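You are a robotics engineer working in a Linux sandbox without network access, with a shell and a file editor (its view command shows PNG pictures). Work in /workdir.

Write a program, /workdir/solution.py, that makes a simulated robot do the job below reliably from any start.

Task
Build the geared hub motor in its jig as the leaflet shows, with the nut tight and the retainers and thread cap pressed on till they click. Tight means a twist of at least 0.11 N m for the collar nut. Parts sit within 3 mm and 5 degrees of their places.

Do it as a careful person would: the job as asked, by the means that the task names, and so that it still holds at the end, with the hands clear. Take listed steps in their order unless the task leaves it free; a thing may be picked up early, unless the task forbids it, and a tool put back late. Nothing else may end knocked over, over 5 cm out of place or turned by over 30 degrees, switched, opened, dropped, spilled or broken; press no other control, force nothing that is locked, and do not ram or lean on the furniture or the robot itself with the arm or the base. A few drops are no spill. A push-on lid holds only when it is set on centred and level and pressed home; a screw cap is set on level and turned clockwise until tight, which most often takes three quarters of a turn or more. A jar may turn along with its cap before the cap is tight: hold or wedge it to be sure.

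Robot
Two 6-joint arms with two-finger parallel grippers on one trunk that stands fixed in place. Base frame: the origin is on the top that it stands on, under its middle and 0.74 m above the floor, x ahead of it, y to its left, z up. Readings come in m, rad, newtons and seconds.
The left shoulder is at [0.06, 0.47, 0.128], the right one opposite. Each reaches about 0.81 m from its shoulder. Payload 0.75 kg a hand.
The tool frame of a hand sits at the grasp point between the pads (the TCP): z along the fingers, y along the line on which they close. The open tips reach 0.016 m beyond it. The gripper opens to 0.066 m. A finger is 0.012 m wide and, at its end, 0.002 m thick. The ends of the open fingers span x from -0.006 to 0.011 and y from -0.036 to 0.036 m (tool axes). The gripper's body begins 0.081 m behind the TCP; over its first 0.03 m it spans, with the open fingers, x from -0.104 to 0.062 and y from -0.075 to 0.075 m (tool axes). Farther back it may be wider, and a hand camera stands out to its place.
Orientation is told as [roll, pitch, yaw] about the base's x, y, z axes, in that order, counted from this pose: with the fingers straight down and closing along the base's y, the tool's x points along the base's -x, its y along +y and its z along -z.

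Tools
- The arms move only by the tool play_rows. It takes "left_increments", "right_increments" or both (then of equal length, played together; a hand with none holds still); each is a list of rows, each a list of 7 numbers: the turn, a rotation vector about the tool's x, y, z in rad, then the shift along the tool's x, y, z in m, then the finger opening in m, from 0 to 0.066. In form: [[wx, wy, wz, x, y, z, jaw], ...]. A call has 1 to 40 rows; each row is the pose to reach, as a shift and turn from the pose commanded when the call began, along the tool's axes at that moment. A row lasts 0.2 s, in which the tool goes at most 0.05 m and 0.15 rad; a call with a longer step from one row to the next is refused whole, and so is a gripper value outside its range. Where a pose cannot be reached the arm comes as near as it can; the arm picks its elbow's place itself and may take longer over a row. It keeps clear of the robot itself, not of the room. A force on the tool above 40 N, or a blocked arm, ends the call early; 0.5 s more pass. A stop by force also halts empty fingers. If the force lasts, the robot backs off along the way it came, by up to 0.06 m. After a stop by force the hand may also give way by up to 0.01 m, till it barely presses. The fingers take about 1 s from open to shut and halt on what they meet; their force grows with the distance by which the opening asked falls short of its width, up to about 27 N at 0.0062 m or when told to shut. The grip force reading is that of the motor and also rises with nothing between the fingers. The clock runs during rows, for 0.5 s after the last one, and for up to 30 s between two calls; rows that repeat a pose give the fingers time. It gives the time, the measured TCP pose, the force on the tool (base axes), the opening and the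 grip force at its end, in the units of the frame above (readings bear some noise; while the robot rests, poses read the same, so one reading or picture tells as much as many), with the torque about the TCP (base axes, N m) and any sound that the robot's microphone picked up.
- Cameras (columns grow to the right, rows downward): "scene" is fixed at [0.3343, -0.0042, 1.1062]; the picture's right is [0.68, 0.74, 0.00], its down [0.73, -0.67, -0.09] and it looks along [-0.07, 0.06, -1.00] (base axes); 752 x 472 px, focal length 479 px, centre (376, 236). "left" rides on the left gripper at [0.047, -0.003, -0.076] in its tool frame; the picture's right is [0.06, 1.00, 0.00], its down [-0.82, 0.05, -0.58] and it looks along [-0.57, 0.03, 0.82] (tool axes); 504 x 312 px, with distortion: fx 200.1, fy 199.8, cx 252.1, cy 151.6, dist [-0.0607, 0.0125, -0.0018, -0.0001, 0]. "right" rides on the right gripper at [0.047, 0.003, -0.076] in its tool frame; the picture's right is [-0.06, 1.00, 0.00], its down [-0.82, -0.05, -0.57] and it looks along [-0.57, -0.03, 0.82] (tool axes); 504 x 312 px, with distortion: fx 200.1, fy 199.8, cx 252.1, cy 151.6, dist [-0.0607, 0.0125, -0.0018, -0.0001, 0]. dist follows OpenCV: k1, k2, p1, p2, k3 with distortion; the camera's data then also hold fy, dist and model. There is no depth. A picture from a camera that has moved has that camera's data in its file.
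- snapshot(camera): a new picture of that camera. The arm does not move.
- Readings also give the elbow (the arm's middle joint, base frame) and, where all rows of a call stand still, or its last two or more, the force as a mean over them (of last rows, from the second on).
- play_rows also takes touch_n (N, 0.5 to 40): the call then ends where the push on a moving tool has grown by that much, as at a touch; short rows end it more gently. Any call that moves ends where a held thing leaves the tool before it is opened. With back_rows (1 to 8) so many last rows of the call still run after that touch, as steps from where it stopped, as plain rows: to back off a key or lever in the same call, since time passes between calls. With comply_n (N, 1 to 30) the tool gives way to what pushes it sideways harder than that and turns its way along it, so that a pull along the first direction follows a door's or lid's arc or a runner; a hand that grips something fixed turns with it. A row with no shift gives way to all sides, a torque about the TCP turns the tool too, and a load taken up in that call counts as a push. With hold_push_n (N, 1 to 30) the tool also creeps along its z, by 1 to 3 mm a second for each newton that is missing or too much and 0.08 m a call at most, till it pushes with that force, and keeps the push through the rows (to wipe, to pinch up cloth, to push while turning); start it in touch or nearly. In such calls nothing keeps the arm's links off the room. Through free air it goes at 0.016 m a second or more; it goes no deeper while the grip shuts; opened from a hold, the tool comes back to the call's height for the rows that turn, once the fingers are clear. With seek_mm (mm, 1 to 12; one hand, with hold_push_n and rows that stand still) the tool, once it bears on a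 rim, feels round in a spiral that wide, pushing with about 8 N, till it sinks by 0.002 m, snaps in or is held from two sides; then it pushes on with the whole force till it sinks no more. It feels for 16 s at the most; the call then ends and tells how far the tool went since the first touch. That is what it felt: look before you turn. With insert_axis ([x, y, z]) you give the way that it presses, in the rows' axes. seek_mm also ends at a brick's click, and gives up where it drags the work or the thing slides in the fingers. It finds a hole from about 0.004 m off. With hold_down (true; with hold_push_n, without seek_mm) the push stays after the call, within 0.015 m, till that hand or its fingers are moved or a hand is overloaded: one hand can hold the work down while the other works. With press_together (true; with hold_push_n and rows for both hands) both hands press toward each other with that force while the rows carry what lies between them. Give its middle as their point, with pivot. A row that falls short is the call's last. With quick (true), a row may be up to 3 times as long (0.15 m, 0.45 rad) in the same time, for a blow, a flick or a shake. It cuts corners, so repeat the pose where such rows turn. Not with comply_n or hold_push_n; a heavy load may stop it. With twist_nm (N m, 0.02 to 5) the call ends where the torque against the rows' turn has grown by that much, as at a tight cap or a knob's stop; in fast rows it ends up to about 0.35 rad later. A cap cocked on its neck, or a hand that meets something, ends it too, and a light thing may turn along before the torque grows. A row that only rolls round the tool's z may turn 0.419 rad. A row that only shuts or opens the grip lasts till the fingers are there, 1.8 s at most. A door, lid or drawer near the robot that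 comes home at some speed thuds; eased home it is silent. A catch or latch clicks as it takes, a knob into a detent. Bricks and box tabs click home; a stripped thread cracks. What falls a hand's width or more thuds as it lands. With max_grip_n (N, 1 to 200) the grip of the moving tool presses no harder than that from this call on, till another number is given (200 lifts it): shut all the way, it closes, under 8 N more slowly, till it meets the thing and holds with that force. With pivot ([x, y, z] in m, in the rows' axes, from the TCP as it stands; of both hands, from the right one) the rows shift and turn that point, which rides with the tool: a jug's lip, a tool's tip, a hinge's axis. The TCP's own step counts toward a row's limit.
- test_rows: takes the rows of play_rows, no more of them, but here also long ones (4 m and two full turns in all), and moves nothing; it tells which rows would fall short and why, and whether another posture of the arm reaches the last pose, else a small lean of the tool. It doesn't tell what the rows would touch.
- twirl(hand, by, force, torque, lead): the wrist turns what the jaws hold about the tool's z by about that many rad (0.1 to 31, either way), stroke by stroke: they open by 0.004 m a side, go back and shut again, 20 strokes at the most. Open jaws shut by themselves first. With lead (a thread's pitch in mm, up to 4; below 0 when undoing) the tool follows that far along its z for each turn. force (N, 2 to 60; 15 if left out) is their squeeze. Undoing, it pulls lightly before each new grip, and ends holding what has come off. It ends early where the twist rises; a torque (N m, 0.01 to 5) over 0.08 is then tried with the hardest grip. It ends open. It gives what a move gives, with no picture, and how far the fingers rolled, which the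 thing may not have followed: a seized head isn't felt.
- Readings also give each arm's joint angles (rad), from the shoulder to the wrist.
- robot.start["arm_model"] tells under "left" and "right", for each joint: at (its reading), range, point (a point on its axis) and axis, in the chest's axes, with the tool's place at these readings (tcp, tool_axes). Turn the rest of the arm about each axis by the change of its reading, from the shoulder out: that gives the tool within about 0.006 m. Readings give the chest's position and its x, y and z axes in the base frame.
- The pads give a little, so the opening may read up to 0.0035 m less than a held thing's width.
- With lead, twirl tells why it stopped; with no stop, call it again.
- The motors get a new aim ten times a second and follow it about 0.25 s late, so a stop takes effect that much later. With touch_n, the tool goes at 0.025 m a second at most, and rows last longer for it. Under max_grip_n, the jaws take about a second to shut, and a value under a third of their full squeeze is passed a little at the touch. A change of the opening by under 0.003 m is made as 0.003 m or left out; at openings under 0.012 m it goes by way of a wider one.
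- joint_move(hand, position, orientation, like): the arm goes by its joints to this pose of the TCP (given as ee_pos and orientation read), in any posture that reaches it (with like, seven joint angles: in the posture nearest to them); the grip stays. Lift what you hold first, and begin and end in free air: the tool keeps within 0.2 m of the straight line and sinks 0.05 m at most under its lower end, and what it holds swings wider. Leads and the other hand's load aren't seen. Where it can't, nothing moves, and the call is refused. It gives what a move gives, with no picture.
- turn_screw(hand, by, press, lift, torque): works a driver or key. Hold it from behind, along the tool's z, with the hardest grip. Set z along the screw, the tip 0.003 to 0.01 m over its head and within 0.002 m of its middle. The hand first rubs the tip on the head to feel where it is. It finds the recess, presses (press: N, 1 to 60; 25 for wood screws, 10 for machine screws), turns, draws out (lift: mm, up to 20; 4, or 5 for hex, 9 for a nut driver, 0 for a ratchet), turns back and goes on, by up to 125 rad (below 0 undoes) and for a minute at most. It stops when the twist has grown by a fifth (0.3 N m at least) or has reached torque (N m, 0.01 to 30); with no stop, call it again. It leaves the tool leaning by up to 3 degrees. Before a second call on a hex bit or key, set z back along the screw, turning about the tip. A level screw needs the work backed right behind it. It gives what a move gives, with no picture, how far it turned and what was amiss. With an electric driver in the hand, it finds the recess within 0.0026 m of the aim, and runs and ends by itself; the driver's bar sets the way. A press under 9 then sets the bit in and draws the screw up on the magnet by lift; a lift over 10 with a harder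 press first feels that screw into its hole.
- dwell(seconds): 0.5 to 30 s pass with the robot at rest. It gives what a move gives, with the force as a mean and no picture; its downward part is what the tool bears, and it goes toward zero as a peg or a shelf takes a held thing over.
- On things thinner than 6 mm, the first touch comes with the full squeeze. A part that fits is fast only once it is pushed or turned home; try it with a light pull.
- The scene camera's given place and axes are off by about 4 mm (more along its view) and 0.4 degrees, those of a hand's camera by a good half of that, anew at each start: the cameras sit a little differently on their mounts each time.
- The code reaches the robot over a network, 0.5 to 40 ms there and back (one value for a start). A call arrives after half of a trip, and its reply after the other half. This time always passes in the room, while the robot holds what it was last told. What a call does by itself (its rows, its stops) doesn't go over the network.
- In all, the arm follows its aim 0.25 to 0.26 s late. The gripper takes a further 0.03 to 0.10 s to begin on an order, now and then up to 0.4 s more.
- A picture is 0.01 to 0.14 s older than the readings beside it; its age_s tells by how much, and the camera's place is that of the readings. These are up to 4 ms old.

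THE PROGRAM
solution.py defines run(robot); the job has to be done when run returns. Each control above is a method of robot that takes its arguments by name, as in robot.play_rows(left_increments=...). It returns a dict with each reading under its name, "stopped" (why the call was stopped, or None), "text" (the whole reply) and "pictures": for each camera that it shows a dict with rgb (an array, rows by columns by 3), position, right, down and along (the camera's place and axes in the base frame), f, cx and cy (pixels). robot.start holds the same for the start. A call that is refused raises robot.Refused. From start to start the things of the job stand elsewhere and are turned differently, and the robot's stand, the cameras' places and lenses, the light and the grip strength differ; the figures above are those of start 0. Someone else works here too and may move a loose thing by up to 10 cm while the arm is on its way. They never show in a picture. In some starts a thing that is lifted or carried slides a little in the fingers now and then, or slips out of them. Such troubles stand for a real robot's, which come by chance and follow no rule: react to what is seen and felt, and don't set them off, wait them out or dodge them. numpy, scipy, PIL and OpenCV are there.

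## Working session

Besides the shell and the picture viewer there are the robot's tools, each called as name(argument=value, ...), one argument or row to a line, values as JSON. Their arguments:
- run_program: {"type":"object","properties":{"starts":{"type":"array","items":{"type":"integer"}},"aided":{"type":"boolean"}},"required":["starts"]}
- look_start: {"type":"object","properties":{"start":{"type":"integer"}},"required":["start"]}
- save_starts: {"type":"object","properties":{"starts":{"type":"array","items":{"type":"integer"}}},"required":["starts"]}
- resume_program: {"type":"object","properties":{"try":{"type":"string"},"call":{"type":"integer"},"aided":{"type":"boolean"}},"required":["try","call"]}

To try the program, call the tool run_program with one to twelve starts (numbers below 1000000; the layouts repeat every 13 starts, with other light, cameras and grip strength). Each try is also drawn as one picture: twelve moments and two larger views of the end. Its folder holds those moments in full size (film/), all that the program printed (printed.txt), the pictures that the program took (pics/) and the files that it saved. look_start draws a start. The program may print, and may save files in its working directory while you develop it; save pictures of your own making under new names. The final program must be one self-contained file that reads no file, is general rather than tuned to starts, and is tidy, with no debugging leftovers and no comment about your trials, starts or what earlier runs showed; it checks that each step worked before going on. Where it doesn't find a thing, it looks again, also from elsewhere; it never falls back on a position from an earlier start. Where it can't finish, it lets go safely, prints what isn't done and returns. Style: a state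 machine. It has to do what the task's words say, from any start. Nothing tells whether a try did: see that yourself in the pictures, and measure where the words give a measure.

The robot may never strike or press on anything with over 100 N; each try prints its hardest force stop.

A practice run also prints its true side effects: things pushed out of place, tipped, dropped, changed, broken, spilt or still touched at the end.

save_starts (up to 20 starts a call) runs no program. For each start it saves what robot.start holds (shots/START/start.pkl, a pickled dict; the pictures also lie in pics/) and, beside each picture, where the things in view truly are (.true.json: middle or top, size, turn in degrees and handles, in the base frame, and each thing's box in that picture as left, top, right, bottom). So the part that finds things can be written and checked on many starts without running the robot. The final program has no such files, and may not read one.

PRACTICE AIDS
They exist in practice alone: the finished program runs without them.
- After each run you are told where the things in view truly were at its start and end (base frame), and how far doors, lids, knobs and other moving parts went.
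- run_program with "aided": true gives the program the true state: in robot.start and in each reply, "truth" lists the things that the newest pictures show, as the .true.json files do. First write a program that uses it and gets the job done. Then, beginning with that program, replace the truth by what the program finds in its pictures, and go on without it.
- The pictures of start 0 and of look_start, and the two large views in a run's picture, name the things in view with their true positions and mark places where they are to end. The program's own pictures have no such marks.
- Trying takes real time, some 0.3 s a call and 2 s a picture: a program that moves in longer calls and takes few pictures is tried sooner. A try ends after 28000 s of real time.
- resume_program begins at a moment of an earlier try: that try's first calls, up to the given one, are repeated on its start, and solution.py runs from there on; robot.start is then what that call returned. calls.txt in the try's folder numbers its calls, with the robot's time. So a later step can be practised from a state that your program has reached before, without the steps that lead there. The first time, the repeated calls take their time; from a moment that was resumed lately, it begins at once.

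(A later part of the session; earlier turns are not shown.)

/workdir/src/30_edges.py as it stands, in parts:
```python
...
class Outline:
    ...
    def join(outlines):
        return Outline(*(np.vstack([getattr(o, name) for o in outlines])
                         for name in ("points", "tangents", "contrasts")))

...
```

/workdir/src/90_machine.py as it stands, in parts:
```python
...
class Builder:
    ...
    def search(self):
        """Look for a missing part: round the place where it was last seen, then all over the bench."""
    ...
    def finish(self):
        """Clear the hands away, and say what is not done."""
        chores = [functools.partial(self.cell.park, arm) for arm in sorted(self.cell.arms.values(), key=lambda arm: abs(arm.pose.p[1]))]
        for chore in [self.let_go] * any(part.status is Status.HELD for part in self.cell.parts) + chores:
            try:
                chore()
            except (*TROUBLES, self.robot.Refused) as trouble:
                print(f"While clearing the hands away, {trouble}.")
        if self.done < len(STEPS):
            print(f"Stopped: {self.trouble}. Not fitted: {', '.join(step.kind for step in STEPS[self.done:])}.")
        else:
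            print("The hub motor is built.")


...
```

```bash
cd /workdir && cat exp/trace.py build.py lg.py; python lg.py 068_start6 1 | cut -c1-190 | head -90
```

```text
# ---- development harness: logging, tiles, checkpoints
NAMES={'drive cover':'drive cover','sealed bearing':'bearing','long axle':'axle','planet carrier':'carrier','planet gear':'gear','rotor bell':'bell','small stator':'stator','hub shell':'shell','top cover':'top cover','dust seal':'seal','brass spacer':'spacer','thick washer':'washer','gear retainer':'retainer','collar nut':'nut','thread cap':'cap'}
class T: quiet=False; moves=[]; B=None; map=None; shots={}; events=[]; t0=time.time(); fits=[]; last=None
def to_map(p):
    if T.map is None: return np.array(p,float)
    return T.map.apply(p)
def truth_of(view,kind,near):
    c=[t for t in getattr(view,'truth',None) or [] if NAMES.get(t['name'])==kind]
    if not c: return None
    return min(c,key=lambda t:np.linalg.norm(to_map(t['centre'])-near))
_snap=Arm.snapshot
def snapshot(self):
    v=_snap(self); v.truth=self.robot.rec[-1][2].get('truth'); v.n=self.robot.n; T.last=v; return v
Arm.snapshot=snapshot
_locate=BenchMap.locate
def locate(self,view):
    before=view.pose; r=_locate(self,view)
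    log('    look',view.hand,'#%d'%view.n,'jump',view.pose.minus(before)[:3]*1000,'left',view.pose.minus(self.models[view.hand].true_camera(view.q))[:3]*1000); return r
BenchMap.locate=locate
_outline_of=Cell.outline_of
def outline_of(self,*parts):
    f=_outline_of(self,*parts); f.kind=parts[0].kind; return f
Cell.outline_of=outline_of
_best=best_fit
def best_fit(views,outline_of,guesses,loose,tries=600):
    fit=_best(views,outline_of,guesses,loose,tries); B=T.B
    if B.state in (State.SURVEY,State.SEARCH) or not views or T.quiet: return fit
    return noted(fit,views,outline_of,guesses,tries)
def noted(fit,views,outline_of,guesses,tries):
    B=T.B
    kind=getattr(outline_of,'kind',None) or B.part.kind
    sh=SHAPES[kind]; c=fit.pose.apply(UP*sh.height/2); t=truth_of(views[-1],kind,c); g=min(guesses,key=lambda g:np.linalg.norm(fit.pose.minus(g)*[1,1,1,.01,.01,.01])); d=fit.pose.minus(g)
    log('    fit',kind,'s%.2f'%fit.support,'at',np.round(fit.pose.p*1000,1),'d',np.round(d[:3]*1000,1),np.round(d[3:]/DEG,1),'tilt %.1f'%(tilt_of(fit.pose)/DEG),'' if t is None else 'ERR %s tilt %s'%(np.round((c-to_map(t['centre']))*1000,1),t['tilt']))
    T.fits.append(dict(step=B.done,state=B.state.name,kind=kind,pose=fit.pose,guess=g,support=fit.support,views=[v.n for v in views],truth=t and dict(t,centre=to_map(t['centre'])),tries=tries,hand=views[0].pose@B.cell.arms[views[0].hand].model.fingers))
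    for v in views:
        if v.n not in T.shots:
            w=slim(v); w.rgb=cv2.imencode('.png',v.rgb,[cv2.IMWRITE_PNG_COMPRESSION,1])[1]; w.covered=cv2.imencode('.png',v.covered)[1]; w.stains=w.looks=None; T.shots[v.n]=w
    return fit
_ff=Cell.fit_fallen
def fit_fallen(self,part,views):
    T.quiet=True
    try: fit=_ff(self,part,views)
    finally: T.quiet=False
    return noted(fit,views,self.outline_of(part),[part.pose],0) if views else fit
Cell.fit_fallen=fit_fallen
_play=Arm.play
def play(self,aims,**k):
    n=len(self.sounds); q0,a0=self.q,self.aim
    try: _play(self,aims,**k)
    finally:
        B=T.B; txt=''
        T.moves.append(dict(n=self.robot.n,hand=self.hand,q0=q0,a0=a0,aims=np.array(aims[-12:]),q=self.q,F=self.force,T=self.torque,state=B.state.name,step=B.done,held=len(self.load)>0,slack=self.slack.state.copy(),by=sys._getframe(1).f_code.co_name+'/'+sys._getframe(2).f_code.co_name))
        if B.plan is not None and B.plan.arm is self and B.state.name in ('GRASP','ALIGN','INSERT','RELEASE','PRESS','TIGHTEN','RECOVER'):
            if B.part.status is Status.HELD: h=B.carried(); txt='part %s tilt %.1f'%(np.round(B.plan.seat.pose.local(h.p)*[1e3,1e3,0]+[0,0,h.p[2]*1e3],1),tilt_of(B.plan.seat.pose.inverse()@h)/DEG)
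            else: p=self.pose.apply(TIP); txt='tip %s'%np.round((p-at_height(B.part.pose.p,0))*1e3,1)
            log('      %d'%self.robot.n,txt,'F',self.force,'T %.2f'%self.torque[2],'w %.1f'%(self.width*1e3),self.sounds[n:] or '')
        elif self.sounds[n:]: log('      heard',self.sounds[n:])
Arm.play=play
def short(e):
    e=str(e)
    for k,v in (('passed its limit','FORCE'),('left the tool','SLIP'),('blocked','BLOCK'),('fell short','SHORT'),('no free way','NOWAY')):
        if k in e: return v
    return e[-22:].replace(' ','_')
def wrapped(name):
    f=getattr(Builder,name)
    def g(self):
        if name=='choose' and self.visits[State.CHOOSE]==1: checkpoint(self); save_shots()
        log(name.upper(),self.done,STEPS[min(self.done,len(STEPS)-1)].kind,'call',self.robot.n,'t %.0f'%self.robot.rec[-1][2].get('time_s',0) if self.robot.rec else '','real %.0f'%(time.time()-T.t0))
        if name=='search' and self.visits[State.SEARCH]<3: checkpoint(self,'s%d'%self.visits[State.SEARCH])
        try: r=f(self)
        except (Setback,self.robot.Refused) as e:
            log('  SETBACK',e); T.events.extend(['%d%s:%s'%(self.done,name[:4],short(e))]*(str(e)!='dropped')); raise
        except Exception as e:
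            import traceback; log('  BUG',traceback.format_exc()); T.events.append('%dBUG'%self.done); raise
        if name=='survey': after_survey(self)
        if name=='choose' and r is State.REACH:
            p=self.plan; a=p.arm.stance(p.grasp); b=p.arm.stance(p.hand(p.seat.pose.p[2])); log('  plan',p.arm.hand,'to',p.seat.step.base,'m%.1f'%p.merit,'at',np.round(p.part.pose.p*1e3),'lean %.0f twist %.0f -> %.0f'%(a[5]/DEG,a[3]/DEG,b[3]/DEG))
        if r is State.SEARCH and name!='choose' or (name=='insert' and r is not State.RELEASE) or name in('search','set_aside','inspect') or (name=='press' and self.visits[State.PRESS]>1) or (name=='reach' and r is State.CHOOSE) or (name=='check' and r is State.CHECK): T.events.append('%d%s'%(self.done,name[:4]))
        if name=='check' and r is State.CHOOSE and self.plan is not None: T.events.append('%dASTRAY'%self.done); log('  ASTRAY')
        if name=='choose' and r is State.REACH and self.plan.seat.step.base=='bench': T.events.append('%ddetour'%self.done)
        if name in('search','inspect'): log('  missing',self.cell.missing(),'leads',[(p.status.name[0],np.round(p.middle*1e3)) for p in self.leads],'truth',[(t['name'],t['centre'],t['tilt']) for t in (T.last.truth or []) if NAMES.get(t['name'])==self.step.kind])
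        return r
    setattr(Builder,name,g)
for _s in State:
    if _s is not State.FINISH: wrapped(_s.name.lower())
def after_survey(B):
    tr={}
    for name,k,o in B.robot.rec:
        for t in o.get('truth') or []: tr[t['name'],round(t['centre'][0],2),round(t['centre'][1],2)]=t
    log('  parts',[(p.kind,*np.round(p.pose.p[:2]*1e3).astype(int).tolist()) for p in B.cell.parts],'missing',B.cell.missing())
    pairs=[(t['centre'][:2],p.pose.p[:2]) for t in tr.values() for p in B.cell.having(NAMES.get(t['name'])) if np.linalg.norm(p.pose.p[:2]-t['centre'][:2])<.018 and p.kind not in('axle','shell')]
    if len(pairs)>4:
        a,b=np.array(pairs).transpose(1,0,2); ca,cb=a.mean(0),b.mean(0); a0,b0=a-ca,b-cb; ang=np.arctan2((a0[:,0]*b0[:,1]-a0[:,1]*b0[:,0]).sum(),(a0*b0).sum()); R=turn(UP*ang); sc=np.linalg.norm(b0)/np.linalg.norm(a0); R[:2]*=sc
        T.map=Pose(np.r_[cb,0]-R@np.r_[ca,0],R); log('  map',T.map.p*1e3,ang/DEG,'scale %.4f'%sc,'rms',np.std(T.map.apply(np.c_[a,0*a[:,0]])[:,:2]-b)*1e3)
def slim(v):
    v=copy.copy(v); v.blurred=None; return v
def checkpoint(B,tag=''):
    full=B.cell.bench.views; B.cell.bench.views=[slim(v) for v in full]
    for v in B.cell.bench.views: v.rgb=v.covered=None; v.looks=v.looks.astype(np.float32)
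    dump('ck%02d%s.pkl'%(B.done,tag),(B,B.robot.n,T.map)); B.cell.bench.views=full
def save_shots():
    dump('fits.pkl',(T.fits,T.shots)); dump('moves.pkl',T.moves)
RESUME=None; UNTIL=99; EXPERIMENT=None
def run(robot):
    robot=Spy(robot)
    try:
        if RESUME:
            B,robot.n,T.map=undump(RESUME,robot); B.begin_step()
            for a in B.cell.arms.values(): assert np.abs(np.array(robot.start[a.hand+'_ee_pos'])-a.read.p).max()<.004,'replay diverged'
        else: B=Builder(robot)
        T.B=B; del STEPS[UNTIL:]; (EXPERIMENT or Builder.run)(B)
    except Exception:
        import traceback; print(traceback.format_exc()[-500:]); log(traceback.format_exc())
    save_shots(); print('calls',robot.n,'real %.0f cpu %.0f mem %d'%(time.time()-T.t0,time.process_time(),__import__('resource').getrusage(0).ru_maxrss/1000),' '.join(k+('x%d'%n if n>1 else '') for k,n in ((k,len(list(g))) for k,g in itertools.groupby(T.events)))[-250:]); log('EVENTS',*T.events)
import sys,glob
src=''.join(open(p).read() for p in sorted(glob.glob('/workdir/src/[1-9]*.py')))
if len(sys.argv)>1: src+=open('/workdir/devlib.py').read()+open('/workdir/exp/trace.py').read()+'\n'+'\n'.join(open(a).read() if a.endswith('.py') else a for a in sys.argv[2:])+'\n'
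compile(src,'solution.py','exec'); open('/workdir/solution.py','w').write(src); print(len(src.splitlines()),'lines')
# python lg.py RUN step [maxlines] : log of one step without look lines
import sys,re
run,step=sys.argv[1:3]; a=int(sys.argv[3]) if len(sys.argv)>3 else 0; n=int(sys.argv[4]) if len(sys.argv)>4 else 60; out=[]; cur=None
for l in open('runs/%s/log.txt'%run):
    m=re.match(r'([A-Z_]+) (\d+) ',l)
    if m: cur=m.group(2); l=re.sub(r' t \d+ real.*','',l)
    if cur==step and not l.startswith('    look'): out.append(re.sub(r'\[ ','[',re.sub(r' +',' ',l.strip().replace('the commanded pose is now the measured one','').replace('(the readings are from after the stop)','')))[:170])
print(len(out),'lines'); print('\n'.join(out[a:a+n]))
179 lines
CHOOSE 1 bearing call 104
plan right to drive cover m4.5 at [155. -162. 0.] lean -0 twist -13 -> -1
REACH 1 bearing call 104
fit bearing s0.99 at [155.2 -161.5 0. ] d [-0.1 0.1 0. ] [0. 0. 0.] tilt 0.0 ERR [0.1 0.2 0. ] tilt 0
GRASP 1 bearing call 107
108 tip [1.5 1.4 16.7] F [0.3 0.3 1.6] T -0.03 w 45.9
109 tip [0.9 0.2 16.5] F [0.8 -0.3 1.1] T 0.01 w 45.9
110 tip [-0.8 0.5 4.6] F [0.2 0.1 0.7] T 0.00 w 45.9
111 tip [-1.7 -0.2 3.9] F [0.7 1.2 3. ] T 0.05 w 30.7
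fit bearing s0.81 at [154.2 -161. 0. ] d [-1. 0.4 0. ] [0. 0. 0.] tilt 0.0 ERR [0.1 -0.4 0. ] tilt 0
113 tip [-0.8 -2.2 43.7] F [-0.2 1.2 -2.6] T -0.01 w 30.7
CARRY 1 bearing call 113
fit bearing s0.82 at [154.3 -162.4 39.7] d [0.1 -0.1 -0. ] [-0.3 -0.2 -0. ] tilt 0.5 ERR [0.2 0.2 -0.3] tilt 0
fit bearing s0.70 at [155.2 -160.8 37. ] d [1. 1.5 1.3] [3.2 -1.7 -0. ] tilt 3.7 ERR [0.9 1.5 -3. ] tilt 0
ALIGN 1 bearing call 116
fit bearing s0.65 at [169. -10.7 69.6] d [-0.3 -1.1 -0.6] [-2.8 0.6 0. ] tilt 2.8 ERR [-0.9 -0.9 1.6] tilt 1
fit bearing s0.64 at [169.3 -8.9 66.6] d [0.1 0.6 0.4] [0.2 0.2 0. ] tilt 0.4 ERR [-0.6 0.6 -1.4] tilt 1
118 part [-0.2 0.1 60.5] tilt 0.1 F [1.2 5.5 -1.5] T 0.00 w 30.7
INSERT 1 bearing call 118
119 part [-0.1 -0.2 58.7] tilt 0.1 F [0.5 0.2 1. ] T 0.04 w 30.7
120 part [-0.5 -0.1 57. ] tilt 0.1 F [-1.6 -6.3 2.9] T 0.00 w 30.7
121 part [-0.5 -0.1 56.9] tilt 0.1 F [-1.1 -1.8 7.3] T 0.06 w 30.7
122 part [-0.5 -0.1 56.9] tilt 0.1 F [-1.6 -4.4 5.9] T -0.01 w 30.7
123 part [-0.8 -0.5 61.9] tilt 0.6 F [0.1 0.6 -4.8] T -0.04 w 30.7
ALIGN 1 bearing call 123
fit bearing s0.62 at [169.6 -9.9 62.1] d [0. -0. -0.2] [0.1 -0.1 0. ] tilt 0.4 ERR [-0.3 -1.4 1.1] tilt 3
fit bearing s0.59 at [170. -8.1 59.2] d [0.4 1.8 1. ] [2.9 -0.6 -0. ] tilt 2.5 ERR [-0. 0.2 -1.8] tilt 3
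fit bearing s0.62 at [169.8 -8.7 60.3] d [0.3 1.2 -1.9] [2.3 -0.4 -0. ] tilt 1.9 ERR [-0.1 -0.3 -0.7] tilt 3
125 part [0.1 0.3 60.5] tilt 0.0 F [0.7 4.5 -1.5] T -0.01 w 30.7
INSERT 1 bearing call 125
126 part [-0.2 0.3 56.8] tilt 0.0 F [-1. -6.1 11.4] T -0.03 w 30.7
127 part [-0.1 0.1 55.7] tilt 0.0 F [-1.2 -2.1 11.1] T 0.03 w 30.7
128 part [-0.2 0.1 55.7] tilt 0.0 F [-1.1 -4.4 12.8] T 0.01 w 30.7
129 part [-0.1 0.1 55.7] tilt 0.0 F [-1.6 -2.6 11.6] T 0.04 w 30.7
130 part [-0.1 0.1 55.8] tilt 0.1 F [-1.2 -5.1 10.4] T 0.01 w 30.7
131 part [-0.6 -0.4 54.7] tilt 0.0 F [-1.6 -3.2 10.6] T 0.00 w 30.7
RELEASE 1 bearing call 131
132 tip [-0.6 -0.9 59.7] F [-0.4 -0.9 -0.9] T 0.00 w 30.7
133 tip [-0.6 -0.9 59.7] F [-0.1 0.4 -0.6] T 0.00 w 45.9
134 tip [-0.9 1.4 73. ] F [0.1 0.9 -2.5] T 0.03 w 45.9
CHECK 1 bearing call 134
fit bearing s0.69 at [169.9 -9.7 53.1] d [-0.1 -0.2 -1.6] [3.6 -0.6 0. ] tilt 3.7 ERR [-0.1 -0.5 0.1] tilt 11
fit bearing s0.86 at [170.1 -8.7 52.9] d [0.2 1. -0.2] [5.7 -0.7 -0. ] tilt 9.4 ERR [0. -0.1 -0.2] tilt 11
PRESS 1 bearing call 138
139 tip [2.2 -7.8 101.1] F [-1.8 -3. -0.4] T -0.01 w 18.9
140 tip [0.2 -1. 77.7] F [0.6 0.4 1.1] T -0.01 w 18.9
142 tip [-0.5 -1.1 66.4] F [0.1 0.7 2.4] T 0.01 w 18.9
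143 tip [-0.3 -0.9 65.3] F [-0.1 0.4 10.9] T -0.02 w 18.3
144 tip [-0.4 -0.9 65.2] F [0.2 1.3 11.9] T 0.01 w 18.3
145 tip [-0.4 -1.2 65.3] F [-0.8 -2.3 5.7] T 0.01 w 18.9
146 tip [-0.4 -1.1 65.3] F [-1.1 -3.9 10.6] T -0.01 w 18.6
147 tip [-0.4 -1. 65.2] F [0.2 1.9 14.2] T -0.02 w 18.6
148 tip [-0.4 -1.1 65.2] F [0.1 -0.5 16.3] T 0.00 w 18.6
149 tip [-0.4 -1.2 65.2] F [-0.2 -2.5 13.9] T -0.01 w 18.9
150 tip [-0.5 -1.6 65.4] F [-1.4 -0.1 18.1] T -0.06 w 19.2
151 tip [-0.5 -1.4 65.4] F [0.2 -1.9 18.4] T 0.02 w 19.2
152 tip [-0.5 -1.4 65.4] F [-0.6 -1.9 20.9] T -0.05 w 19.2
153 tip [-0.2 -1. 65.3] F [0. -1.3 27. ] T 0.02 w 18.3
154 tip [-0.1 -1.1 65.4] F [-1. -2.5 4.5] T 0.01 w 18.6
155 tip [-0.7 -1.3 77.2] F [0.2 0.9 -3. ] T -0.01 w 18.9
```

```bash
cd /workdir && cat > t91.py <<'E'
import glob,re
for f in sorted(glob.glob('runs/0[4-6]*/log.txt')):
    cur=None; st=None; seq=[]; last=None
    for l in open(f):
        m=re.match(r'([A-Z_]+) (\d+) ',l)
        if m:
            if cur=='1' and st in('CHECK','INSERT','PRESS') and last: seq.append(last)
            st,cur=m.groups(); last=None
        elif cur=='1':
            if st=='CHECK':
                m=re.search(r'fit bearing s(\S+) at \[(.*?)\].*tilt (\S+) ERR .* tilt (\d+)',l)
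                if m: last='C%s'%m.group(4)
            if st=='INSERT':
                m=re.search(r'part \[(.*?)\]',l)
                if m:
                    z=float(m.group(1).split()[2]); last='I%.1f'%min(z,float(last[1:]) if last else 99)
            if st=='PRESS':
                m=re.search(r'tip \[(.*?)\] F \[(.*?)\]',l)
                if m:
                    F=float(m.group(2).split()[2]); last='P%.0f'%max(F,float(last[1:]) if last else 0)
    if seq: print(f[5:-8].replace('_start',':'),' '.join(seq),end=' | ')
E
python t91.py; echo; python lg.py 068_start6 1 60 120 | cut -c1-150 | grep -v "^[0-9]* tip" | head -70
```

```text
044:0 I56.4 P17 | 044:4 I56.9 P28 P30 P38 P34 | 044:9 I55.9 P29 P36 P32 P34 | 046:3 I54.6 P17 | 047:13 I55.3 P17 | 047:14 I54.8 P20 | 047:15 I55.5 P21 | 047:16 I55.9 P18 | 047:17 I55.6 P20 | 047:18 I55.4 P15 | 047:19 I55.8 P20 | 047:20 I55.1 P22 | 047:21 I55.5 P19 | 047:22 I54.8 P16 | 048:23 I55.0 P18 | 048:24 I55.3 P17 | 048:25 I55.7 P20 | 048:26 I53.9 P14 | 048:27 I54.3 | 048:28 I55.9 P20 | 048:29 I55.0 P20 | 048:30 I54.6 P17 | 048:31 I55.5 P19 | 048:32 I55.2 P18 | 049:24 I56.2 P18 | 049:27 I55.5 P14 | 050:33 I54.8 P18 | 050:34 I53.6 P14 | 050:35 I54.9 P15 | 050:36 I55.1 P15 | 050:37 I53.8 P18 | 050:38 I54.7 P16 | 050:39 I55.1 P19 | 050:40 I55.0 P18 | 050:41 I54.7 P16 | 050:42 I54.7 P13 | 052:43 I54.7 P18 | 052:44 I54.4 P16 | 052:45 I55.4 P20 | 052:46 I54.6 P20 | 052:47 I54.8 P15 | 052:49 I55.2 P17 | 052:50 I55.2 P20 | 052:51 I54.8 P17 | 052:52 I53.9 P15 | 056:48 I55.0 P13 | 056:53 I57.4 I57.3 I57.3 I57.2 I56.8 P17 | 056:54 I54.2 P17 | 056:55 I54.2 P19 | 056:56 I54.0 P18 | 056:57 I55.0 P18 | 056:58 I54.8 P18 | 056:59 I55.7 P24 | 056:60 I55.5 P23 | 056:61 I54.7 P16 | 061:62 I54.7 P14 | 061:63 I55.5 P18 | 061:64 I54.7 P20 | 061:65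 I54.7 P15 | 061:66 I54.4 P15 | 061:67 I54.3 P14 | 061:68 I55.4 P15 | 061:69 I54.4 P20 | 061:70 I-0.4 I54.1 P15 | 061:71 I54.5 P21 | 062:0 I-0.6 | 062:3 I-2.0 | 063:72 I54.3 P15 | 063:73 I55.0 P16 | 063:74 I55.8 P14 | 063:75 I54.7 P22 | 063:76 I54.2 P18 | 063:77 I53.7 P16 | 063:78 I55.6 P20 | 063:79 I54.7 P16 | 065:0 I55.3 C1 P20 C0 | 065:1 I55.3 C3 P16 C0 | 065:11 I55.6 C1 P23 C1 | 065:2 I55.8 C1 P24 C0 | 065:3 I55.2 C1 P20 C0 | 065:4 I54.0 C0 P16 C0 | 065:5 I54.9 C1 P26 C0 | 065:6 I55.4 C1 P15 C0 | 065:7 I54.3 C0 P19 C0 | 065:9 I54.4 C1 P18 C0 | 066:0 I54.6 C0 P17 C0 | 066:1 I54.3 C3 P17 C0 | 066:11 I54.1 C1 P20 C0 | 066:2 I55.8 C1 P22 C0 | 066:3 I55.2 C1 P18 C0 | 066:4 I54.1 C3 P15 C0 | 066:5 I55.4 C1 P19 C0 | 066:6 I55.2 C2 P16 C0 | 067:0 I55.0 C2 P16 C0 | 067:1 I54.5 C12 P14 C0 | 067:3 I54.6 C2 P17 C0 | 067:4 I54.1 C1 P17 C0 | 067:5 I53.7 C1 P25 C0 | 067:6 I54.6 C4 P20 C0 | 067:7 I54.4 C1 P21 C0 | 067:8 I55.1 C1 P20 C0 | 068:0 I55.1 C2 P18 C0 | 068:1 I52.9 C7 P16 C0 | 068:3 I55.5 C3 P17 C0 | 068:4 I54.7 C1 P14 C0 | 068:5 I56.1 C0 P22 C0 | 068:6 I56.9 I54.7 C11 P27 C11 P30 C10 P29 C10 | 068:7 I56.0 C0 P21 C0 | 068:8 I55.3 C1 P20 C0 | 
179 lines
CHECK 1 bearing call 155
fit bearing s0.67 at [169.8 -9.7 53.2] d [-0.1 -0.2 0.4] [3.5 -0.5 0. ] tilt 3.5 ERR [-0.2 -0.5 0.2] tilt 11
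fit bearing s0.84 at [170. -8.8 52.9] d [0.2 0.9 -0.3] [5.5 -0.6 -0. ] tilt 9.1 ERR [-0. -0.1 -0.1] tilt 11
PRESS 1 bearing call 159
CHECK 1 bearing call 175
fit bearing s0.66 at [170. -9.5 53.2] d [0.1 -0.1 0.3] [3.2 0. 0. ] tilt 3.2 ERR [0.1 -0.3 0.2] tilt 10
fit bearing s0.84 at [170. -8.6 52.9] d [0. 1. -0.4] [6. 0.3 0. ] tilt 9.2 ERR [0.1 0.1 -0.2] tilt 10
PRESS 1 bearing call 179
SETBACK the right arm was stopped: stopped in row 3 (right hand): the force on the tool passed its limit at 41 N ; 
RECOVER 1 bearing call 196
CHECK 1 bearing call 197
fit bearing s0.82 at [169.9 -9.4 52.8] d [-0. 0.1 -0. ] [4.4 -0. 0. ] tilt 4.4 ERR [-0. -0.3 -0.2] tilt 10
fit bearing s0.95 at [169.8 -8.6 52.7] d [-0.1 0.8 -0.1] [5. 0.5 0. ] tilt 9.5 ERR [-0.1 0.1 -0.3] tilt 10
ASTRAY
CHOOSE 1 bearing call 201
plan right to bench m4.4 at [170. -9. 53.] lean -0 twist 13 -> -13
REACH 1 bearing call 201
fit bearing s0.92 at [169.9 -8.7 52.5] d [0. -0.1 -0.2] [-0.1 0. -0. ] tilt 9.4 ERR [-0. -0. -0.5] tilt 10
GRASP 1 bearing call 204
SETBACK the fingers did not get the bearing
RECOVER 1 bearing call 212
CHOOSE 1 bearing call 214
plan right to bench m4.3 at [170. -9. 53.] lean -0 twist -32 -> -13
REACH 1 bearing call 214
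fit bearing s0.97 at [169.5 -8.4 51.9] d [-0.4 0.3 -0.6] [-0.2 0.6 -0. ] tilt 9.2 ERR [-0.4 0.3 -1.1] tilt 10
GRASP 1 bearing call 217
SETBACK the fingers did not get the bearing
RECOVER 1 bearing call 221
CHOOSE 1 bearing call 223
plan right to bench m4.1 at [169. -8. 52.] lean -0 twist -122 -> -13
REACH 1 bearing call 223
fit bearing s0.91 at [170.3 -8.6 52. ] d [0.8 -0.2 0.1] [0.8 -0.2 -0. ] tilt 10.1 ERR [0.5 0.1 -1. ] tilt 10
GRASP 1 bearing call 226
SETBACK the fingers did not get the bearing
RECOVER 1 bearing call 230
SEARCH 1 bearing call 232
fit bearing s0.80 at [170. -8.1 53.1] d [-0.4 3.4 -6.9] [11.6 0.9 0. ] tilt 11.6 ERR [0.1 0.3 -0. ] tilt 10
fit bearing s0.40 at [171.8 -6.9 65.6] d [2.9 22.6 -6.4] [66.1 -26.2 2.2] tilt 71.1 ERR [0.2 -1.9 9.2] tilt 10
fit bearing s0.41 at [341.9 110.4 23.4] d [-6.9 4.9 -0.6] [5.1 60.8 9.7] tilt 60.9 ERR [156.5 -24.3 20.8] tilt 0
fit bearing s0.45 at [173.3 0.7 53.9] d [1.5 -10.2 5.9] [59.2 -21.1 3.8] tilt 62.9 ERR [2. 6. -1.8] tilt 10
missing ['bearing'] leads [('A', array([170., -11., 67.])), ('A', array([346., 110., 26.]))] truth [('sealed bearing', [0.17, -0.01, 0.058], 10), ('se
CHOOSE 1 bearing call 238
INSPECT 1 bearing call 238
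fit bearing s0.97 at [169.9 -8.5 52.6] d [-1.9 -1.6 -13. ] [-56.6 26.6 0.5] tilt 9.8 ERR [0. 0.1 -0.5] tilt 10
fit bearing s0.00 at [170. -9.4 0. ] d [0. 0. 0.] [0. 0. 0.] tilt 0.0 ERR [0. 0.1 -53. ] tilt 10
missing ['bearing'] leads [('A', array([346., 110., 26.]))] truth [('sealed bearing', [0.17, -0.01, 0.058], 10), ('sealed bearing', [0.19, 0.134, 0.00
CHOOSE 1 bearing call 244
INSPECT 1 bearing call 244
fit bearing s0.17 at [338.4 102.7 24. ] d [-3.5 -7.7 0.7] [-31.3 12.8 0.5] tilt 77.8 ERR [153.4 -30.9 20.1] tilt 0
fit bearing s0.00 at [343.2 103.7 0. ] d [0. 0. 0.] [0. 0. 0.] tilt 0.0 ERR [153.4 -30.9 0. ] tilt 0
missing ['bearing'] leads [] truth [('sealed bearing', [0.17, -0.01, 0.058], 10), ('sealed bearing', [0.19, 0.134, 0.005], 0)]
CHOOSE 1 bearing call 251
SEARCH 1 bearing call 251
fit bearing s0.69 at [170.3 -8.5 52.6] d [0.3 2.5 -3.4] [9. -0.2 0.3] tilt 9.0 ERR [0.3 0.2 -0.5] tilt 10
fit bearing s0.17 at [172.1 -0. 74.2] d [0.6 -7. 2.2] [-76.2 -9.1 -5. ] tilt 76.7 ERR [1.8 14.3 17.3] tilt 10
missing ['bearing'] leads [] truth [('sealed bearing', [0.17, -0.01, 0.058], 10), ('sealed bearing', [0.19, 0.134, 0.005], 0)]
CHOOSE 1 bearing call 280
SEARCH 1 bearing call 280
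fit bearing s0.84 at [170.3 -8.8 53.2] d [1.8 0.7 -2.8] [9.1 -0.1 0.1] tilt 9.1 ERR [0.3 -0.1 0.2] tilt 10
fit bearing s0.16 at [187.8 -10.7 76.7] d [2.8 -8.7 4.7] [-1. -71.4 4.6] tilt 71.4 ERR [13.1 -1.4 20.3] tilt 10
fit bearing s0.75 at [170.2 -8.8 53.3] d [-13.3 11.2 -18.7] [9.4 -0.1 -0.9] tilt 9.4 ERR [0.3 -0.1 0.3] tilt 10
fit bearing s0.24 at [163.7 -7. 56.1] d [14.7 2.5 8.1] [-35.1 -81.9 6.2] tilt 89.1 ERR [-10.9 4.2 -1.8] tilt 10
missing ['bearing'] leads [] truth [('sealed bearing', [0.17, -0.01, 0.058], 10), ('sealed bearing', [0.19, 0.134, 0.005], 0)]
CHOOSE 1 bearing call 316
EVENTS 0reac 0sear 0insp 1inse 1pres 1pres:FORCE 1ASTRAY 1detour 1gras:id_not_get_the_bearing 1detour 1gras:id_not_get_the_bearing 1detour 1gras:id_no
```

```bash
cd /workdir && cat exp/slip.py; for r in 056 057 058 059 060 061 062 063 065; do for d in runs/${r}_*; do echo "$(basename $d): $(tail -n 2 $d/printed.txt | cut -c1-230 | sed 's/Not fitted: \([a-z ]*\).*/NF \1/; s/real.*mem [0-9]*//; s/The hub motor is built./OK/' | tr '\n' ' ' | cut -c1-210)"; done; done
```

```text
KINDS={'gear':.3,'retainer':.3,'bearing':.5,'seal':.6,'spacer':.6,'washer':.6,'nut':.6,'cap':.6}
def EXPERIMENT(B):
    rng=np.random.default_rng(int(abs(B.robot.start['left_ee_pos'][1])*1e4)+SEED); _rows=Arm.rows; _follow=Arm.follow; cut={}; had=set()
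    def rows(self,aims):
        r=_rows(self,aims)
        if 'k' in cut:
            for row in r[self.hand+'_increments'][-3:]: row[6]=min(.066,cut['k'])
        return r
    def follow(self,path,learn=True):
        if B.state is State.CARRY and B.done not in had and len(path)>5:
            had.add(B.done)
            if rng.random()<KINDS.get(B.step.kind,0):
                share=rng.uniform(*SHARE); cut['k']=self.width+.006; T.events.append('%dDROP'%B.done)
                try: _follow(self,(path[:max(int(len(path)*share),1)]+[path[int(len(path)*share)]]*2)[:38],False)
                finally: cut.clear()
                log('  DROP',B.step.kind,'%.2f'%share,np.round(B.carried().p*1e3))
                raise Setback('dropped')
        _follow(self,path,learn)
    Arm.rows=rows; Arm.follow=follow; _give=Builder.give_up
    def give_up(self):
        if 0 and not self.cell.having(self.step.kind,Status.HELD):
            log('  LOST',self.step.kind,self.trouble); T.events.append('%dLOST'%self.done)
            for p in self.cell.having(self.step.kind,Status.ASTRAY)[:1]: self.cell.parts.remove(p)
            if self.step.kind not in self.cell.missing(): self.cell.parts.remove(self.cell.having(self.step.kind,Status.LOOSE)[-1])
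            self.cell.parts.append(Part(self.step.kind,self.planner.seats(self.step)[0].pose,Status.FITTED))
            if self.step.kind in('seal','washer','spacer'): return _give(self)
            self.done+=1; self.begin_step(); return State.CHOOSE
        return _give(self)
    Builder.give_up=give_up; PATIENCE[State.SEARCH]=3
    B.run()
SEED=0; SHARE=(0,.9)
056_start48: OK calls 981  0surv:BLOCK 
056_start53: OK calls 1039  1insex4 3carr:SLIP 3reco 3sear 
056_start54: Stopped: no arm can take the washer to its seat. NF washer calls 864  1sear 17carr:SLIP 17reco 17sear 17choo:the_washer_to_its_seatx13 
056_start55: OK calls 988   
056_start56: OK calls 1010  3reac 3sear 
056_start57: OK calls 970   
056_start58: OK calls 980   
056_start59: OK calls 1017   
056_start60: OK calls 996   
056_start61: OK calls 1010   
057_start48: 2 [0.98 0.56 0.9  0.   1.84 0.98] [0.98 1.02 0.1  0.01 2.21 0.98]  calls 3   
058_start48: 2 [0.98 0.07 1.52 0.   1.64 0.98] [0.98 0.92 0.1  0.   2.21 0.98]  calls 3   
059_start48: 0 [0.98 0.56 0.79 0.   1.82 0.98] [0.98 0.59 0.79 0.   1.83 0.98] time_s: 2.8 | left_ee_pos: [0.3355, 0.0559, 0.2003] | left_orientation: [0.058, 0.042, -0.005] | left_ft_force: [4.5, -5.5, 2.2] | left_wrist_to
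060_start54: Stopped: the washer lies where no arm can take it. NF washer calls 1036  17carr:SLIP 17reco 17sear 17insp 17detour 17gras:did_not_get_the_washer 17detour 17carr:SLIP 17reco 17sear 17insp 17sear 17insp 17sear 17
061_start62:  calls 341  1DROP 1carr:dropped 1reco 1sear 1insp 5DROP 5carr:dropped 5reco 5sear 5insp 6DROP 6carr:dropped 6reco 
061_start63: OK calls 1391  14carr:SLIP 14reco 14sear 14insp 15DROP 15carr:dropped 15reco 15sear 15insp 16DROP 16carr:dropped 16reco 16sear 16insp 17DROP 17carr:dropped 17reco 17sear 17insp 19DROP 19carr:dropped 19reco 19 
061_start64: OK calls 1303  eco 14sear 14insp 15DROP 15carr:dropped 15reco 15sear 15insp 15detour 16DROP 16carr:dropped 16reco 16sear 16insp 17DROP 17carr:dropped 17reco 17sear 17insp 18DROP 18carr:dropped 18reco 18sear 1 
061_start65: Stopped: the bell would not go in. NF bell calls 913  4reco 4sear 4insp 6DROP 6carr:dropped 6reco 6sear 6insp 9DROP 9carr:dropped 9reco 9sear 9insp 9detour 9carr:SLIP 9reco 9sear 9inspx3 9sear 9insp 9sear 9insp
061_start66: Stopped: the washer was not where it should be. NF washer calls 1092  tour 17DROP 17carr:dropped 17reco 17sear 17insp 17sear 17insp 17sear 17insp 17sear 17insp 17detour 17reac 17sear 17insp 17detour 17gras:did_
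061_start67:  calls 311  6DROP 6carr:dropped 6reco 
061_start68: OK calls 1069  7DROP 7carr:dropped 7reco 7sear 7insp 8inse 16DROP 16carr:dropped 16reco 16sear 16insp 19DROP 19carr:dropped 19reco 19sear 19insp 
061_start69:  calls 295  4DROP 4carr:dropped 4reco 4sear 4insp 5DROP 5carr:dropped 5reco 
061_start70: Stopped: the washer was not where it should be. NF washer calls 1019  ear 14insp 15DROP 15carr:dropped 15reco 15sear 15insp 16DROP 16carr:dropped 16reco 16sear 16insp 16sear 16insp 17DROP 17carr:dropped 17reco 
061_start71: OK calls 1081  6reac 6sear 6insp 8DROP 8carr:dropped 8reco 8sear 8insp 15DROP 15carr:dropped 15reco 15sear 15insp 15detour 16DROP 16carr:dropped 16reco 16sear 16insp 17DROP 17carr:dropped 17reco 17sear 17insp 
062_start0: calls 1050  ret:92(-1)>0(-1) ret:86(90)>175(-1)>84(90)>0(0) nut:97(-1)>65(-1)>89(-1)>95(-1)>97(-1)>98(-1)! cap:88(-1)>177(-1)>87(-1)>0(-1) spa:68(-1)! bea:! 
062_start11: calls 726  ret:86(90)>174(-1)>175(-1)>174(-1)>89(90)! ret:175(180)>90(90)>0(0) nut:110(-1)>88(-1)>95(-1)! cap:89(-1)>0(-1) spa:0(0) gea:89(90)>0(-1) 
062_start3: calls 940  ret:88(-1)>175(-1)>89(-1)>0(-1) ret:89(-1)>174(-1)>90(-1)>0(-1) nut:102(-1)>74(-1)! cap:87(-1)>0(-1) spa:88(90)>0(0) bea:! 
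062_start9: calls 1231  ret:86(-1)>176(-1)>176(-1)>176(-1)>176(-1)! ret:86(90)>176(180)>87(90)>0(0) nut:164(-1)>99(-1) cap:88(-1)>0(-1) spa:0(90) gea:35(-1)>16(-1)>16(-1)! 
063_start72: Stopped: the shell slipped out of the fingers. NF shell calls 664  0gras:SLIP 11DROP 11reco 11sear 11insp 12DROP 12reco 12searx3 
063_start73: OK calls 761  0DROP 0reco 0sear 0insp 0detour 11DROP 11reco 11sear 11insp 12DROP 12reco 12sear 12insp 13DROP 13reco 13sear 13insp 13detour 
063_start74: Stopped: the bell lies where no arm can take it. NF bell calls 554  0DROP 0reco 0sear 0insp 3DROP 3reco 3sear 3insp 10DROP 10reco 10sear 10insp 10sear 10insp 10sear 10insp 
063_start75: OK calls 820  0DROP 0reco 0sear 0insp 0detour 11DROP 11reco 11sear 11insp 11detour 12reac 12sear 12insp 12DROP 12reco 12sear 12insp 13DROP 13reco 13sear 13insp 13detour 
063_start76: OK calls 893  0DROP 0reco 0sear 0insp 0detour 9insex6 9set_ 9insex3 11DROP 11reco 11sear 11insp 11carr:SLIP 11reco 11sear 11insp 12DROP 12reco 12sear 12insp 13DROP 13reco 13sear 13insp 
063_start77: Stopped: the shell slipped out of the fingers. NF shell calls 712  3DROP 3reco 3sear 3insp 11DROP 11reco 11sear 11insp 11detour 12DROP 12reco 12searx3 
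063_start78: Stopped: the bell slipped out of the fingers. NF bell calls 621  3DROP 3reco 3sear 3insp 3detour 10DROP 10reco 10sear 10insp 10searx2 10insp 
063_start79: Stopped: the bell slipped out of the fingers. NF bell calls 549  0DROP 0reco 0sear 0insp 10DROP 10reco 10searx3 
065_start0: [  80. -163.   41.] (array([  62., -189.,   97.]), 19) 3 calls 197  2DROP 2reco 
065_start1: [122. -48.  44.] (array([ 129., -104.,   47.]), 117) 3 calls 199  2DROP 2reco 
065_start11: [117. -68.  42.] (array([ 51., -15.,   8.]), 91) 3 calls 206  2DROP 2reco 
065_start2: [  69. -285.   29.] (array([  67., -286.,  101.]), 0) 3 calls 196  2DROP 2reco 
065_start3: [ 104. -114.   43.] (array([ 132., -100.,    8.]), 91) 3 calls 194  2DROP 2reco 
065_start4: [ 114. -256.   39.] (array([ 197., -347.,    8.]), 91) 3 calls 198  2DROP 2reco 
065_start5: [137. -25.  46.] (array([55., 14.,  8.]), 91) 3 calls 198  2DROP 2reco 
065_start6: [  81. -185.   37.] (array([ 111., -116.,    8.]), 91) 3 calls 197  2DROP 2reco 
065_start7: [  59. -233.   30.] (array([  59., -235.,  101.]), 0) 3 calls 202  2DROP 2reco 
065_start9: [  70. -332.   38.] (array([  70., -333.,  101.]), 0) 3 calls 191  2DROP 2reco 
```

```bash
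cd /workdir && for d in runs/04[4-9]_* runs/05*_* runs/06*_*; do [ -f $d/log.txt ] || continue; e=$(grep -h '^EVENTS' $d/log.txt | tr ' ' '\n' | grep -E 'SLIP|left_the' | tr '\n' ' '); [ -n "$e" ] && echo "$(basename $d): $e :: $(grep -h -E '^Stopped|^The hub' $d/printed.txt | cut -c1-70)"; done; echo; for d in runs/064_*; do echo "$d $(grep -c . $d/calls.txt) $(grep -c -i 'left the' $d/calls.txt)"; done; head -5 runs/064_start88/calls.txt
```

```text
061_start63: 13gras:SLIP 14carr:SLIP  :: The hub motor is built.
061_start65: 9carr:SLIP  :: Stopped: the bell would not go in. Not fitted: bell, stator, shell, to
063_start72: 0gras:SLIP  :: Stopped: the shell slipped out of the fingers. Not fitted: shell, top 
063_start76: 11carr:SLIP  :: The hub motor is built.
068_start0: 2gras:SLIP 2gras:SLIP  :: The hub motor is built.
068_start3: 2gras:SLIP  :: Stopped: the axle would not go in. Not fitted: axle.
068_start4: 2gras:SLIP  :: Stopped: the axle was not where it should be. Not fitted: axle.
068_start7: 0gras:SLIP  :: Stopped: the axle lies where no arm can take it. Not fitted: axle.

runs/064_start80 1004 0
runs/064_start81 1062 0
runs/064_start82 1057 0
runs/064_start83 982 0
runs/064_start84 1045 0
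runs/064_start85 1014 0
runs/064_start86 1073 0
runs/064_start87 1004 0
runs/064_start88 374 0
runs/064_start89 1144 0
1 3.4 s play_rows
2 6.8 s play_rows
3 6.8 s snapshot
4 11.6 s play_rows
5 11.6 s snapshot
```

```bash
cd /workdir && cat devlib.py ed.py src/40_space.py; ls runs/068_start6 | head -20; sed -n 195,204p runs/068_start6/calls.txt; python lg.py 068_start6 1 108 40 | cut -c1-150
```

```text
# ---- development only
import pickle, time, sys, os
np.set_printoptions(precision=2, suppress=True, linewidth=200)
_LOG = open('log.txt', 'w')
def log(*a): print(*a, file=_LOG, flush=True)
class Spy:
    def __init__(s, robot): s.r = robot; s.start = robot.start; s.n = 0; s.Refused = robot.Refused; s.rec = []
    def __getattr__(s, name):
        def f(**k):
            o = getattr(s.r, name)(**k); s.n += 1
            s.rec.append((name, k, {a: b for a, b in o.items() if a != 'pictures'}))
            return o
        return f
class _P(pickle.Pickler):
    def persistent_id(s, o): return 'robot' if isinstance(o, Spy) else None
    def reducer_override(s, o):
        if isinstance(o, View): o.blurred = None
        if isinstance(o, type) and globals().get(o.__name__) is o and o.__module__ == Pose.__module__: return (eval, (o.__name__,))
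        return NotImplemented
def dump(path, obj):
    with open(path, 'wb') as f: _P(f).dump(obj)
def undump(path, spy=None):
    class U(pickle.Unpickler):
        def persistent_load(s, i): return spy
        def find_class(s, m, n):
            if n == 'eval': return lambda k: globals()[k]
            return super().find_class(m, n)
    return U(open(path, 'rb')).load()
def overlay(v, shape, pose, size=330, pad=1.2, extra=(), centre=None, r=None):
    c = pose.apply([0, 0, shape.height / 2]) if centre is None else centre; u = v.pixels(c)
    r = (r or np.hypot(shape.radius, shape.height / 2)) * 200 / v.pose.local(c)[2] * pad
    g = np.stack(np.meshgrid(np.linspace(r, -r, size), np.linspace(r, -r, size)), -1) + u
    im = sample(v.rgb, g, cv2.INTER_CUBIC)[..., ::-1].copy()
    for (sh, P), col in zip([(shape, pose)] + list(extra), [(255, 0, 255), (255, 255, 0), (0, 128, 255)]):
        o = sh.outline(v, P)
        if len(o.points):
            for p in v.pixels(P.apply(o.points)): cv2.circle(im, tuple(np.int32(np.clip((r - (p - u)) / 2 / r * (size - 1), -999, 999) * 16)), 16, col, -1, cv2.LINE_AA, 4)
    return im
def ed(name,*pairs):
    import glob
    p=glob.glob('/workdir/src/%s*.py'%name)[0]; s=open(p).read()
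    for a,b in zip(pairs[::2],pairs[1::2]):
        assert s.count(a)==1,(s.count(a),a); s=s.replace(a,b)
    open(p,'w').write(s)


# ---------------------------------------------------------------- free space

TIP = np.array([4.5, 0, 16]) * MM
FINGER_SECTIONS = np.array([[16, 0, 9, 0, 2], [0, -6, 12.5, 1.5, 8.7], [-20, -13.4, 17, 3.6, 17],
                            [-40, -22, 25, 5, 24], [-52, -25, 27, 6, 26], [-72, -20, 18, 7, 27]])
HAND_BOXES = [(-21, 18, 77, -96, -72), (18, 38, 10, -92, -82), (38, 63, 14, -94, -70), (-38, -21, 40, -94, -84),
              (-108, -84, 25, -125, -92), (-84, -62, 25, -138, -99), (-62, -25, 25, -132, -108)]
ARM_FEET = ((0.06, 0.47), (0.06, -0.47))


def post(centre, top, radius, half=(0, 0), yaw=0.0):
    """An upright obstacle: a rectangle of given half sides, grown by a radius."""
    return [centre[0], centre[1], top, radius, *half, yaw]


# The camera pole, and the arms' feet with their boxes and eight-sided plates.
FIXED_POSTS = np.array([post((0, 0), 0.062, 0.05), post((0, 0), 0.11, 0.034), post((-0.012, 0), 0.2, 0.03), post((-0.05, 0), 1.0, 0.045)]
                       + [post(foot, top, radius) for foot in ARM_FEET for top, radius in ((0.085, 0.075), (0.19, 0.06))]
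                       + [post((x - 0.13, y), 0.072, 0.003, (0.07, 0.05)) for x, y in ARM_FEET]
                       + [post(foot, 0.022, 0.003, (0.098, 0.039), n * 45 * DEG) for foot in ARM_FEET for n in range(4)])


def fixed_posts(views):
    """All that stands fixed. The leaflet leans back behind the pole, as far to the sides as no view shows the bench there."""
    line = np.linspace([-0.16, -0.33, 0], [-0.16, 0.33, 0], 67)
    hidden = np.ones(len(line), bool)
    for view in views:
        hidden &= ~view.sees(line) | (sample(tints_of(view)[..., 0].copy(), view.pixels(line)) < 0.8)
    right, left = (line[hidden] if hidden.any() else line)[[0, -1], 1]
    leaflet = [post((-0.27 - 0.35 * z, (left + right) / 2), z + 0.05, 0, (0.2, (left - right) / 2 + 0.025)) for z in np.arange(6) * 0.05]
    return np.array([*FIXED_POSTS, *leaflet])


def box_points(x0, x1, half, z0, z1):
    axes = [np.linspace(a, b, int((b - a) / 8) + 2) for a, b in ((x0, x1), (-half, half))]
    return np.stack(np.meshgrid(*axes, [z0, z1]), -1).reshape(-1, 3)


def finger_points():
    heights = np.r_[np.arange(16, -20, -4), np.arange(-20, -73, -8)]
    sections = np.array([np.interp(-heights, -FINGER_SECTIONS[:, 0], column) for column in FINGER_SECTIONS.T]).T
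    return np.array([[x, y, z] for z, x0, x1, y0, y1 in sections for x in np.linspace(x0, x1, 5) for y in (y0, y1)])


FINGER_POINTS = finger_points() * MM
BODY_POINTS = np.vstack([box_points(*box) for box in HAND_BOXES]) * MM
WRIST_POINTS = np.linspace([0, 0, -0.128], [0, 0, -0.2], 4)


def balls(points, radius):
    return np.c_[points, np.full(len(points), radius)]


@functools.lru_cache(16)
def hand_balls(width):
    """The hand as balls (x, y, z, radius) in its own axes."""
    finger = FINGER_POINTS + [0, width / 2, 0]
    return np.vstack([balls(finger, 0), balls(finger * [1, -1, 1], 0), balls(BODY_POINTS, 3 * MM), balls(WRIST_POINTS, 0.036)])


def solid_hand(width):
    """The hand with the room between its fingers filled, so that nothing gets between them."""
    return np.vstack([hand_balls(width), hand_balls(width / 3)[:2 * len(FINGER_POINTS):3]])


def load_balls(shape, pose):
    """A held part as balls."""
    points = [[*radius * heading(angle)[:2], z] for _, radius, bottom, top in shape.tubes
              for z in np.linspace(bottom, top, int((top - bottom) / 0.012) + 2)
              for angle in np.linspace(0, 2 * np.pi, int(radius / 0.0015) + 4, endpoint=False)]
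    return balls(pose.apply(points), 2 * MM)


def gaps_aside(x, y, posts):
    """For each post and point, the level distance between them."""
    px, py, _, radius, half_x, half_y, yaw = posts.T[..., None]
    along = np.abs((x - px) * np.cos(yaw) + (y - py) * np.sin(yaw)) - half_x
    across = np.abs((y - py) * np.cos(yaw) - (x - px) * np.sin(yaw)) - half_y
    return np.hypot(np.maximum(along, 0), np.maximum(across, 0)) + np.minimum(np.maximum(along, across), 0) - radius


def gaps(cloud, pose, posts):
    """For each ball that rides on a pose, its gap to the bench or the nearest post."""
    x, y, z = pose.apply(cloud[:, :3]).T.astype(np.float32)
    reach = np.hypot(x - x.mean(), y - y.mean()).max() + 0.045
    near = posts[(posts[:, 2] > z.min() - 0.045) & (gaps_aside(x.mean(), y.mean(), posts)[:, 0] < reach)].astype(np.float32)
    aside, above = gaps_aside(x, y, near), z - near[:, 2:3]
    apart = np.where((aside > 0) & (above > 0), np.hypot(aside, above), np.maximum(aside, above))
    return np.minimum(z, apart.min(0, initial=1)) - cloud[:, 3]


def hand_at(point, R, tip=TIP):
    """The hand's pose with given axes and a point of it, by default the middle between its fingertips, at a point."""
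    return Pose(point - R @ tip, R)
calls.txt
ck00.pkl
ck00s1.pkl
ck01.pkl
ck01s1.pkl
ck01s2.pkl
film
film.png
fits.pkl
log.txt
moves.pkl
pics
printed.txt
solution.py
195 411.5 s play_rows
196 412.8 s play_rows
197 414.1 s play_rows
198 419.4 s play_rows
199 419.4 s snapshot
200 424.2 s play_rows
201 424.2 s snapshot
202 430.5 s play_rows
203 430.5 s snapshot
204 431.0 s test_rows
179 lines
REACH 1 bearing call 201
fit bearing s0.92 at [169.9 -8.7 52.5] d [0. -0.1 -0.2] [-0.1 0. -0. ] tilt 9.4 ERR [-0. -0. -0.5] tilt 10
GRASP 1 bearing call 204
205 tip [-0.3 0.7 75.5] F [0.1 0.9 1.5] T -0.01 w 45.9
206 tip [-0.2 1. 73.3] F [-2. -4.8 -1.1] T -0.02 w 45.9
207 tip [-0.9 -1.3 70.9] F [-1.1 0.6 0.7] T 0.01 w 45.9
208 tip [1.4 -0.5 56.8] F [0.5 0.7 2.3] T -0.02 w 45.9
209 tip [0.7 -1.4 56.9] F [-0.5 -3.1 0.1] T 0.00 w 45.9
210 tip [0.4 0.4 56.4] F [1.2 3.4 0.4] T -0.04 w 45.9
211 tip [0.5 -0.1 56.4] F [0.2 0.5 0.1] T 0.00 w 45.9
212 tip [-0.3 -0.1 56.2] F [1.2 1.2 0.6] T 0.01 w 41.5
SETBACK the fingers did not get the bearing
RECOVER 1 bearing call 212
213 tip [-0.3 -0.1 56.2] F [-0.6 0.8 0.9] T -0.02 w 46.5
214 tip [-0.2 1.7 86.1] F [-1.3 0.3 -0.9] T 0.00 w 46.5
CHOOSE 1 bearing call 214
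plan right to bench m4.3 at [170. -9. 53.] lean -0 twist -32 -> -13
REACH 1 bearing call 214
fit bearing s0.97 at [169.5 -8.4 51.9] d [-0.4 0.3 -0.6] [-0.2 0.6 -0. ] tilt 9.2 ERR [-0.4 0.3 -1.1] tilt 10
GRASP 1 bearing call 217
218 tip [0.6 0.8 68.7] F [1.7 0.3 1. ] T -0.03 w 46.5
219 tip [-0.8 -0.6 68. ] F [-0.2 -1.9 0. ] T -0.02 w 46.5
220 tip [-0.9 -0.7 54.8] F [1.1 0.5 1.3] T 0.02 w 46.5
221 tip [-0.1 -1.2 53.7] F [-2.2 -2.1 2.8] T -0.04 w 41.5
SETBACK the fingers did not get the bearing
RECOVER 1 bearing call 221
222 tip [-0.8 -1.1 53.1] F [-0.3 -1.3 0.5] T -0.02 w 46.5
223 tip [-1. -2.5 82.4] F [0. 0.9 -1.8] T 0.02 w 46.5
CHOOSE 1 bearing call 223
plan right to bench m4.1 at [169. -8. 52.] lean -0 twist -122 -> -13
REACH 1 bearing call 223
fit bearing s0.91 at [170.3 -8.6 52. ] d [0.8 -0.2 0.1] [0.8 -0.2 -0. ] tilt 10.1 ERR [0.5 0.1 -1. ] tilt 10
GRASP 1 bearing call 226
227 tip [-0.8 -1.4 67.3] F [0.2 0.7 1.3] T 0.00 w 46.5
228 tip [0.3 -1. 55.6] F [-0.9 -0.5 1.7] T -0.04 w 46.5
229 tip [0.7 -0.3 54.8] F [-0.5 -5.2 -0.7] T 0.02 w 46.5
230 tip [0.5 -0.4 54.7] F [-0.9 -4.4 1.3] T 0.03 w 41.5
SETBACK the fingers did not get the bearing
RECOVER 1 bearing call 230
231 tip [0.3 -0.6 54.7] F [-0.8 -3.5 -0.5] T -0.03 w 46.5
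```

```bash
cd /workdir && cat > t92.py <<'E'
import glob,re,collections,numpy as np
A=collections.defaultdict(list)
for f in sorted(glob.glob('runs/0[5-9]*/log.txt')):
    cur=None; st=None; P=collections.defaultdict(list)
    for l in open(f):
        m=re.match(r'([A-Z_]+) (\d+) ',l)
        if m:
            st,cur=m.groups()
            if st=='PRESS': P[int(cur)].append([0,''])
        elif st=='PRESS':
            m=re.search(r'tip \[(.*?)\] F \[(.*?)\]',l)
            if m:
                p=P[int(cur)][-1]; p[0]=max(p[0],float(m.group(2).split()[2]))
                if 'snap' in l: p[1]+='s'
            if 'SETBACK' in l: P[int(cur)][-1][1]+='!'
    for k,v in P.items():
        A[7 if k in(8,9) else k].append(v[0][0])
        if len(v)>1 or '!' in v[0][1]: print(f[5:-8],k,['%.0f%s'%tuple(p) for p in v])
for k,v in A.items(): print(k,len(v),np.percentile(v,[0,50,90,100]))
E
python t92.py
```

```text
050_start33 9 ['0!', '1!', '1!', '2!', '1!', '1!', '0!']
050_start34 8 ['0!', '1!', '0!', '23s']
050_start36 7 ['0!', '1!', '1!', '31', '13s']
050_start36 8 ['3!', '1!', '23s']
050_start37 8 ['1!', '1!', '0!', '13s']
050_start38 7 ['1!', '0!', '1!', '0!', '1!', '0!', '17s']
050_start40 9 ['0!', '0!', '0!', '18s']
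068_start6 1 ['27', '30', '29!']
1 81 [13.  17.5 21.8 27. ]
7 131 [ 0.  18.1 22.9 30.4]
14 34 [14.2 19.  21.5 24.3]
15 34 [13.4  20.45 31.38 35.9 ]
19 29 [11.8  18.4  27.62 29.4 ]
```

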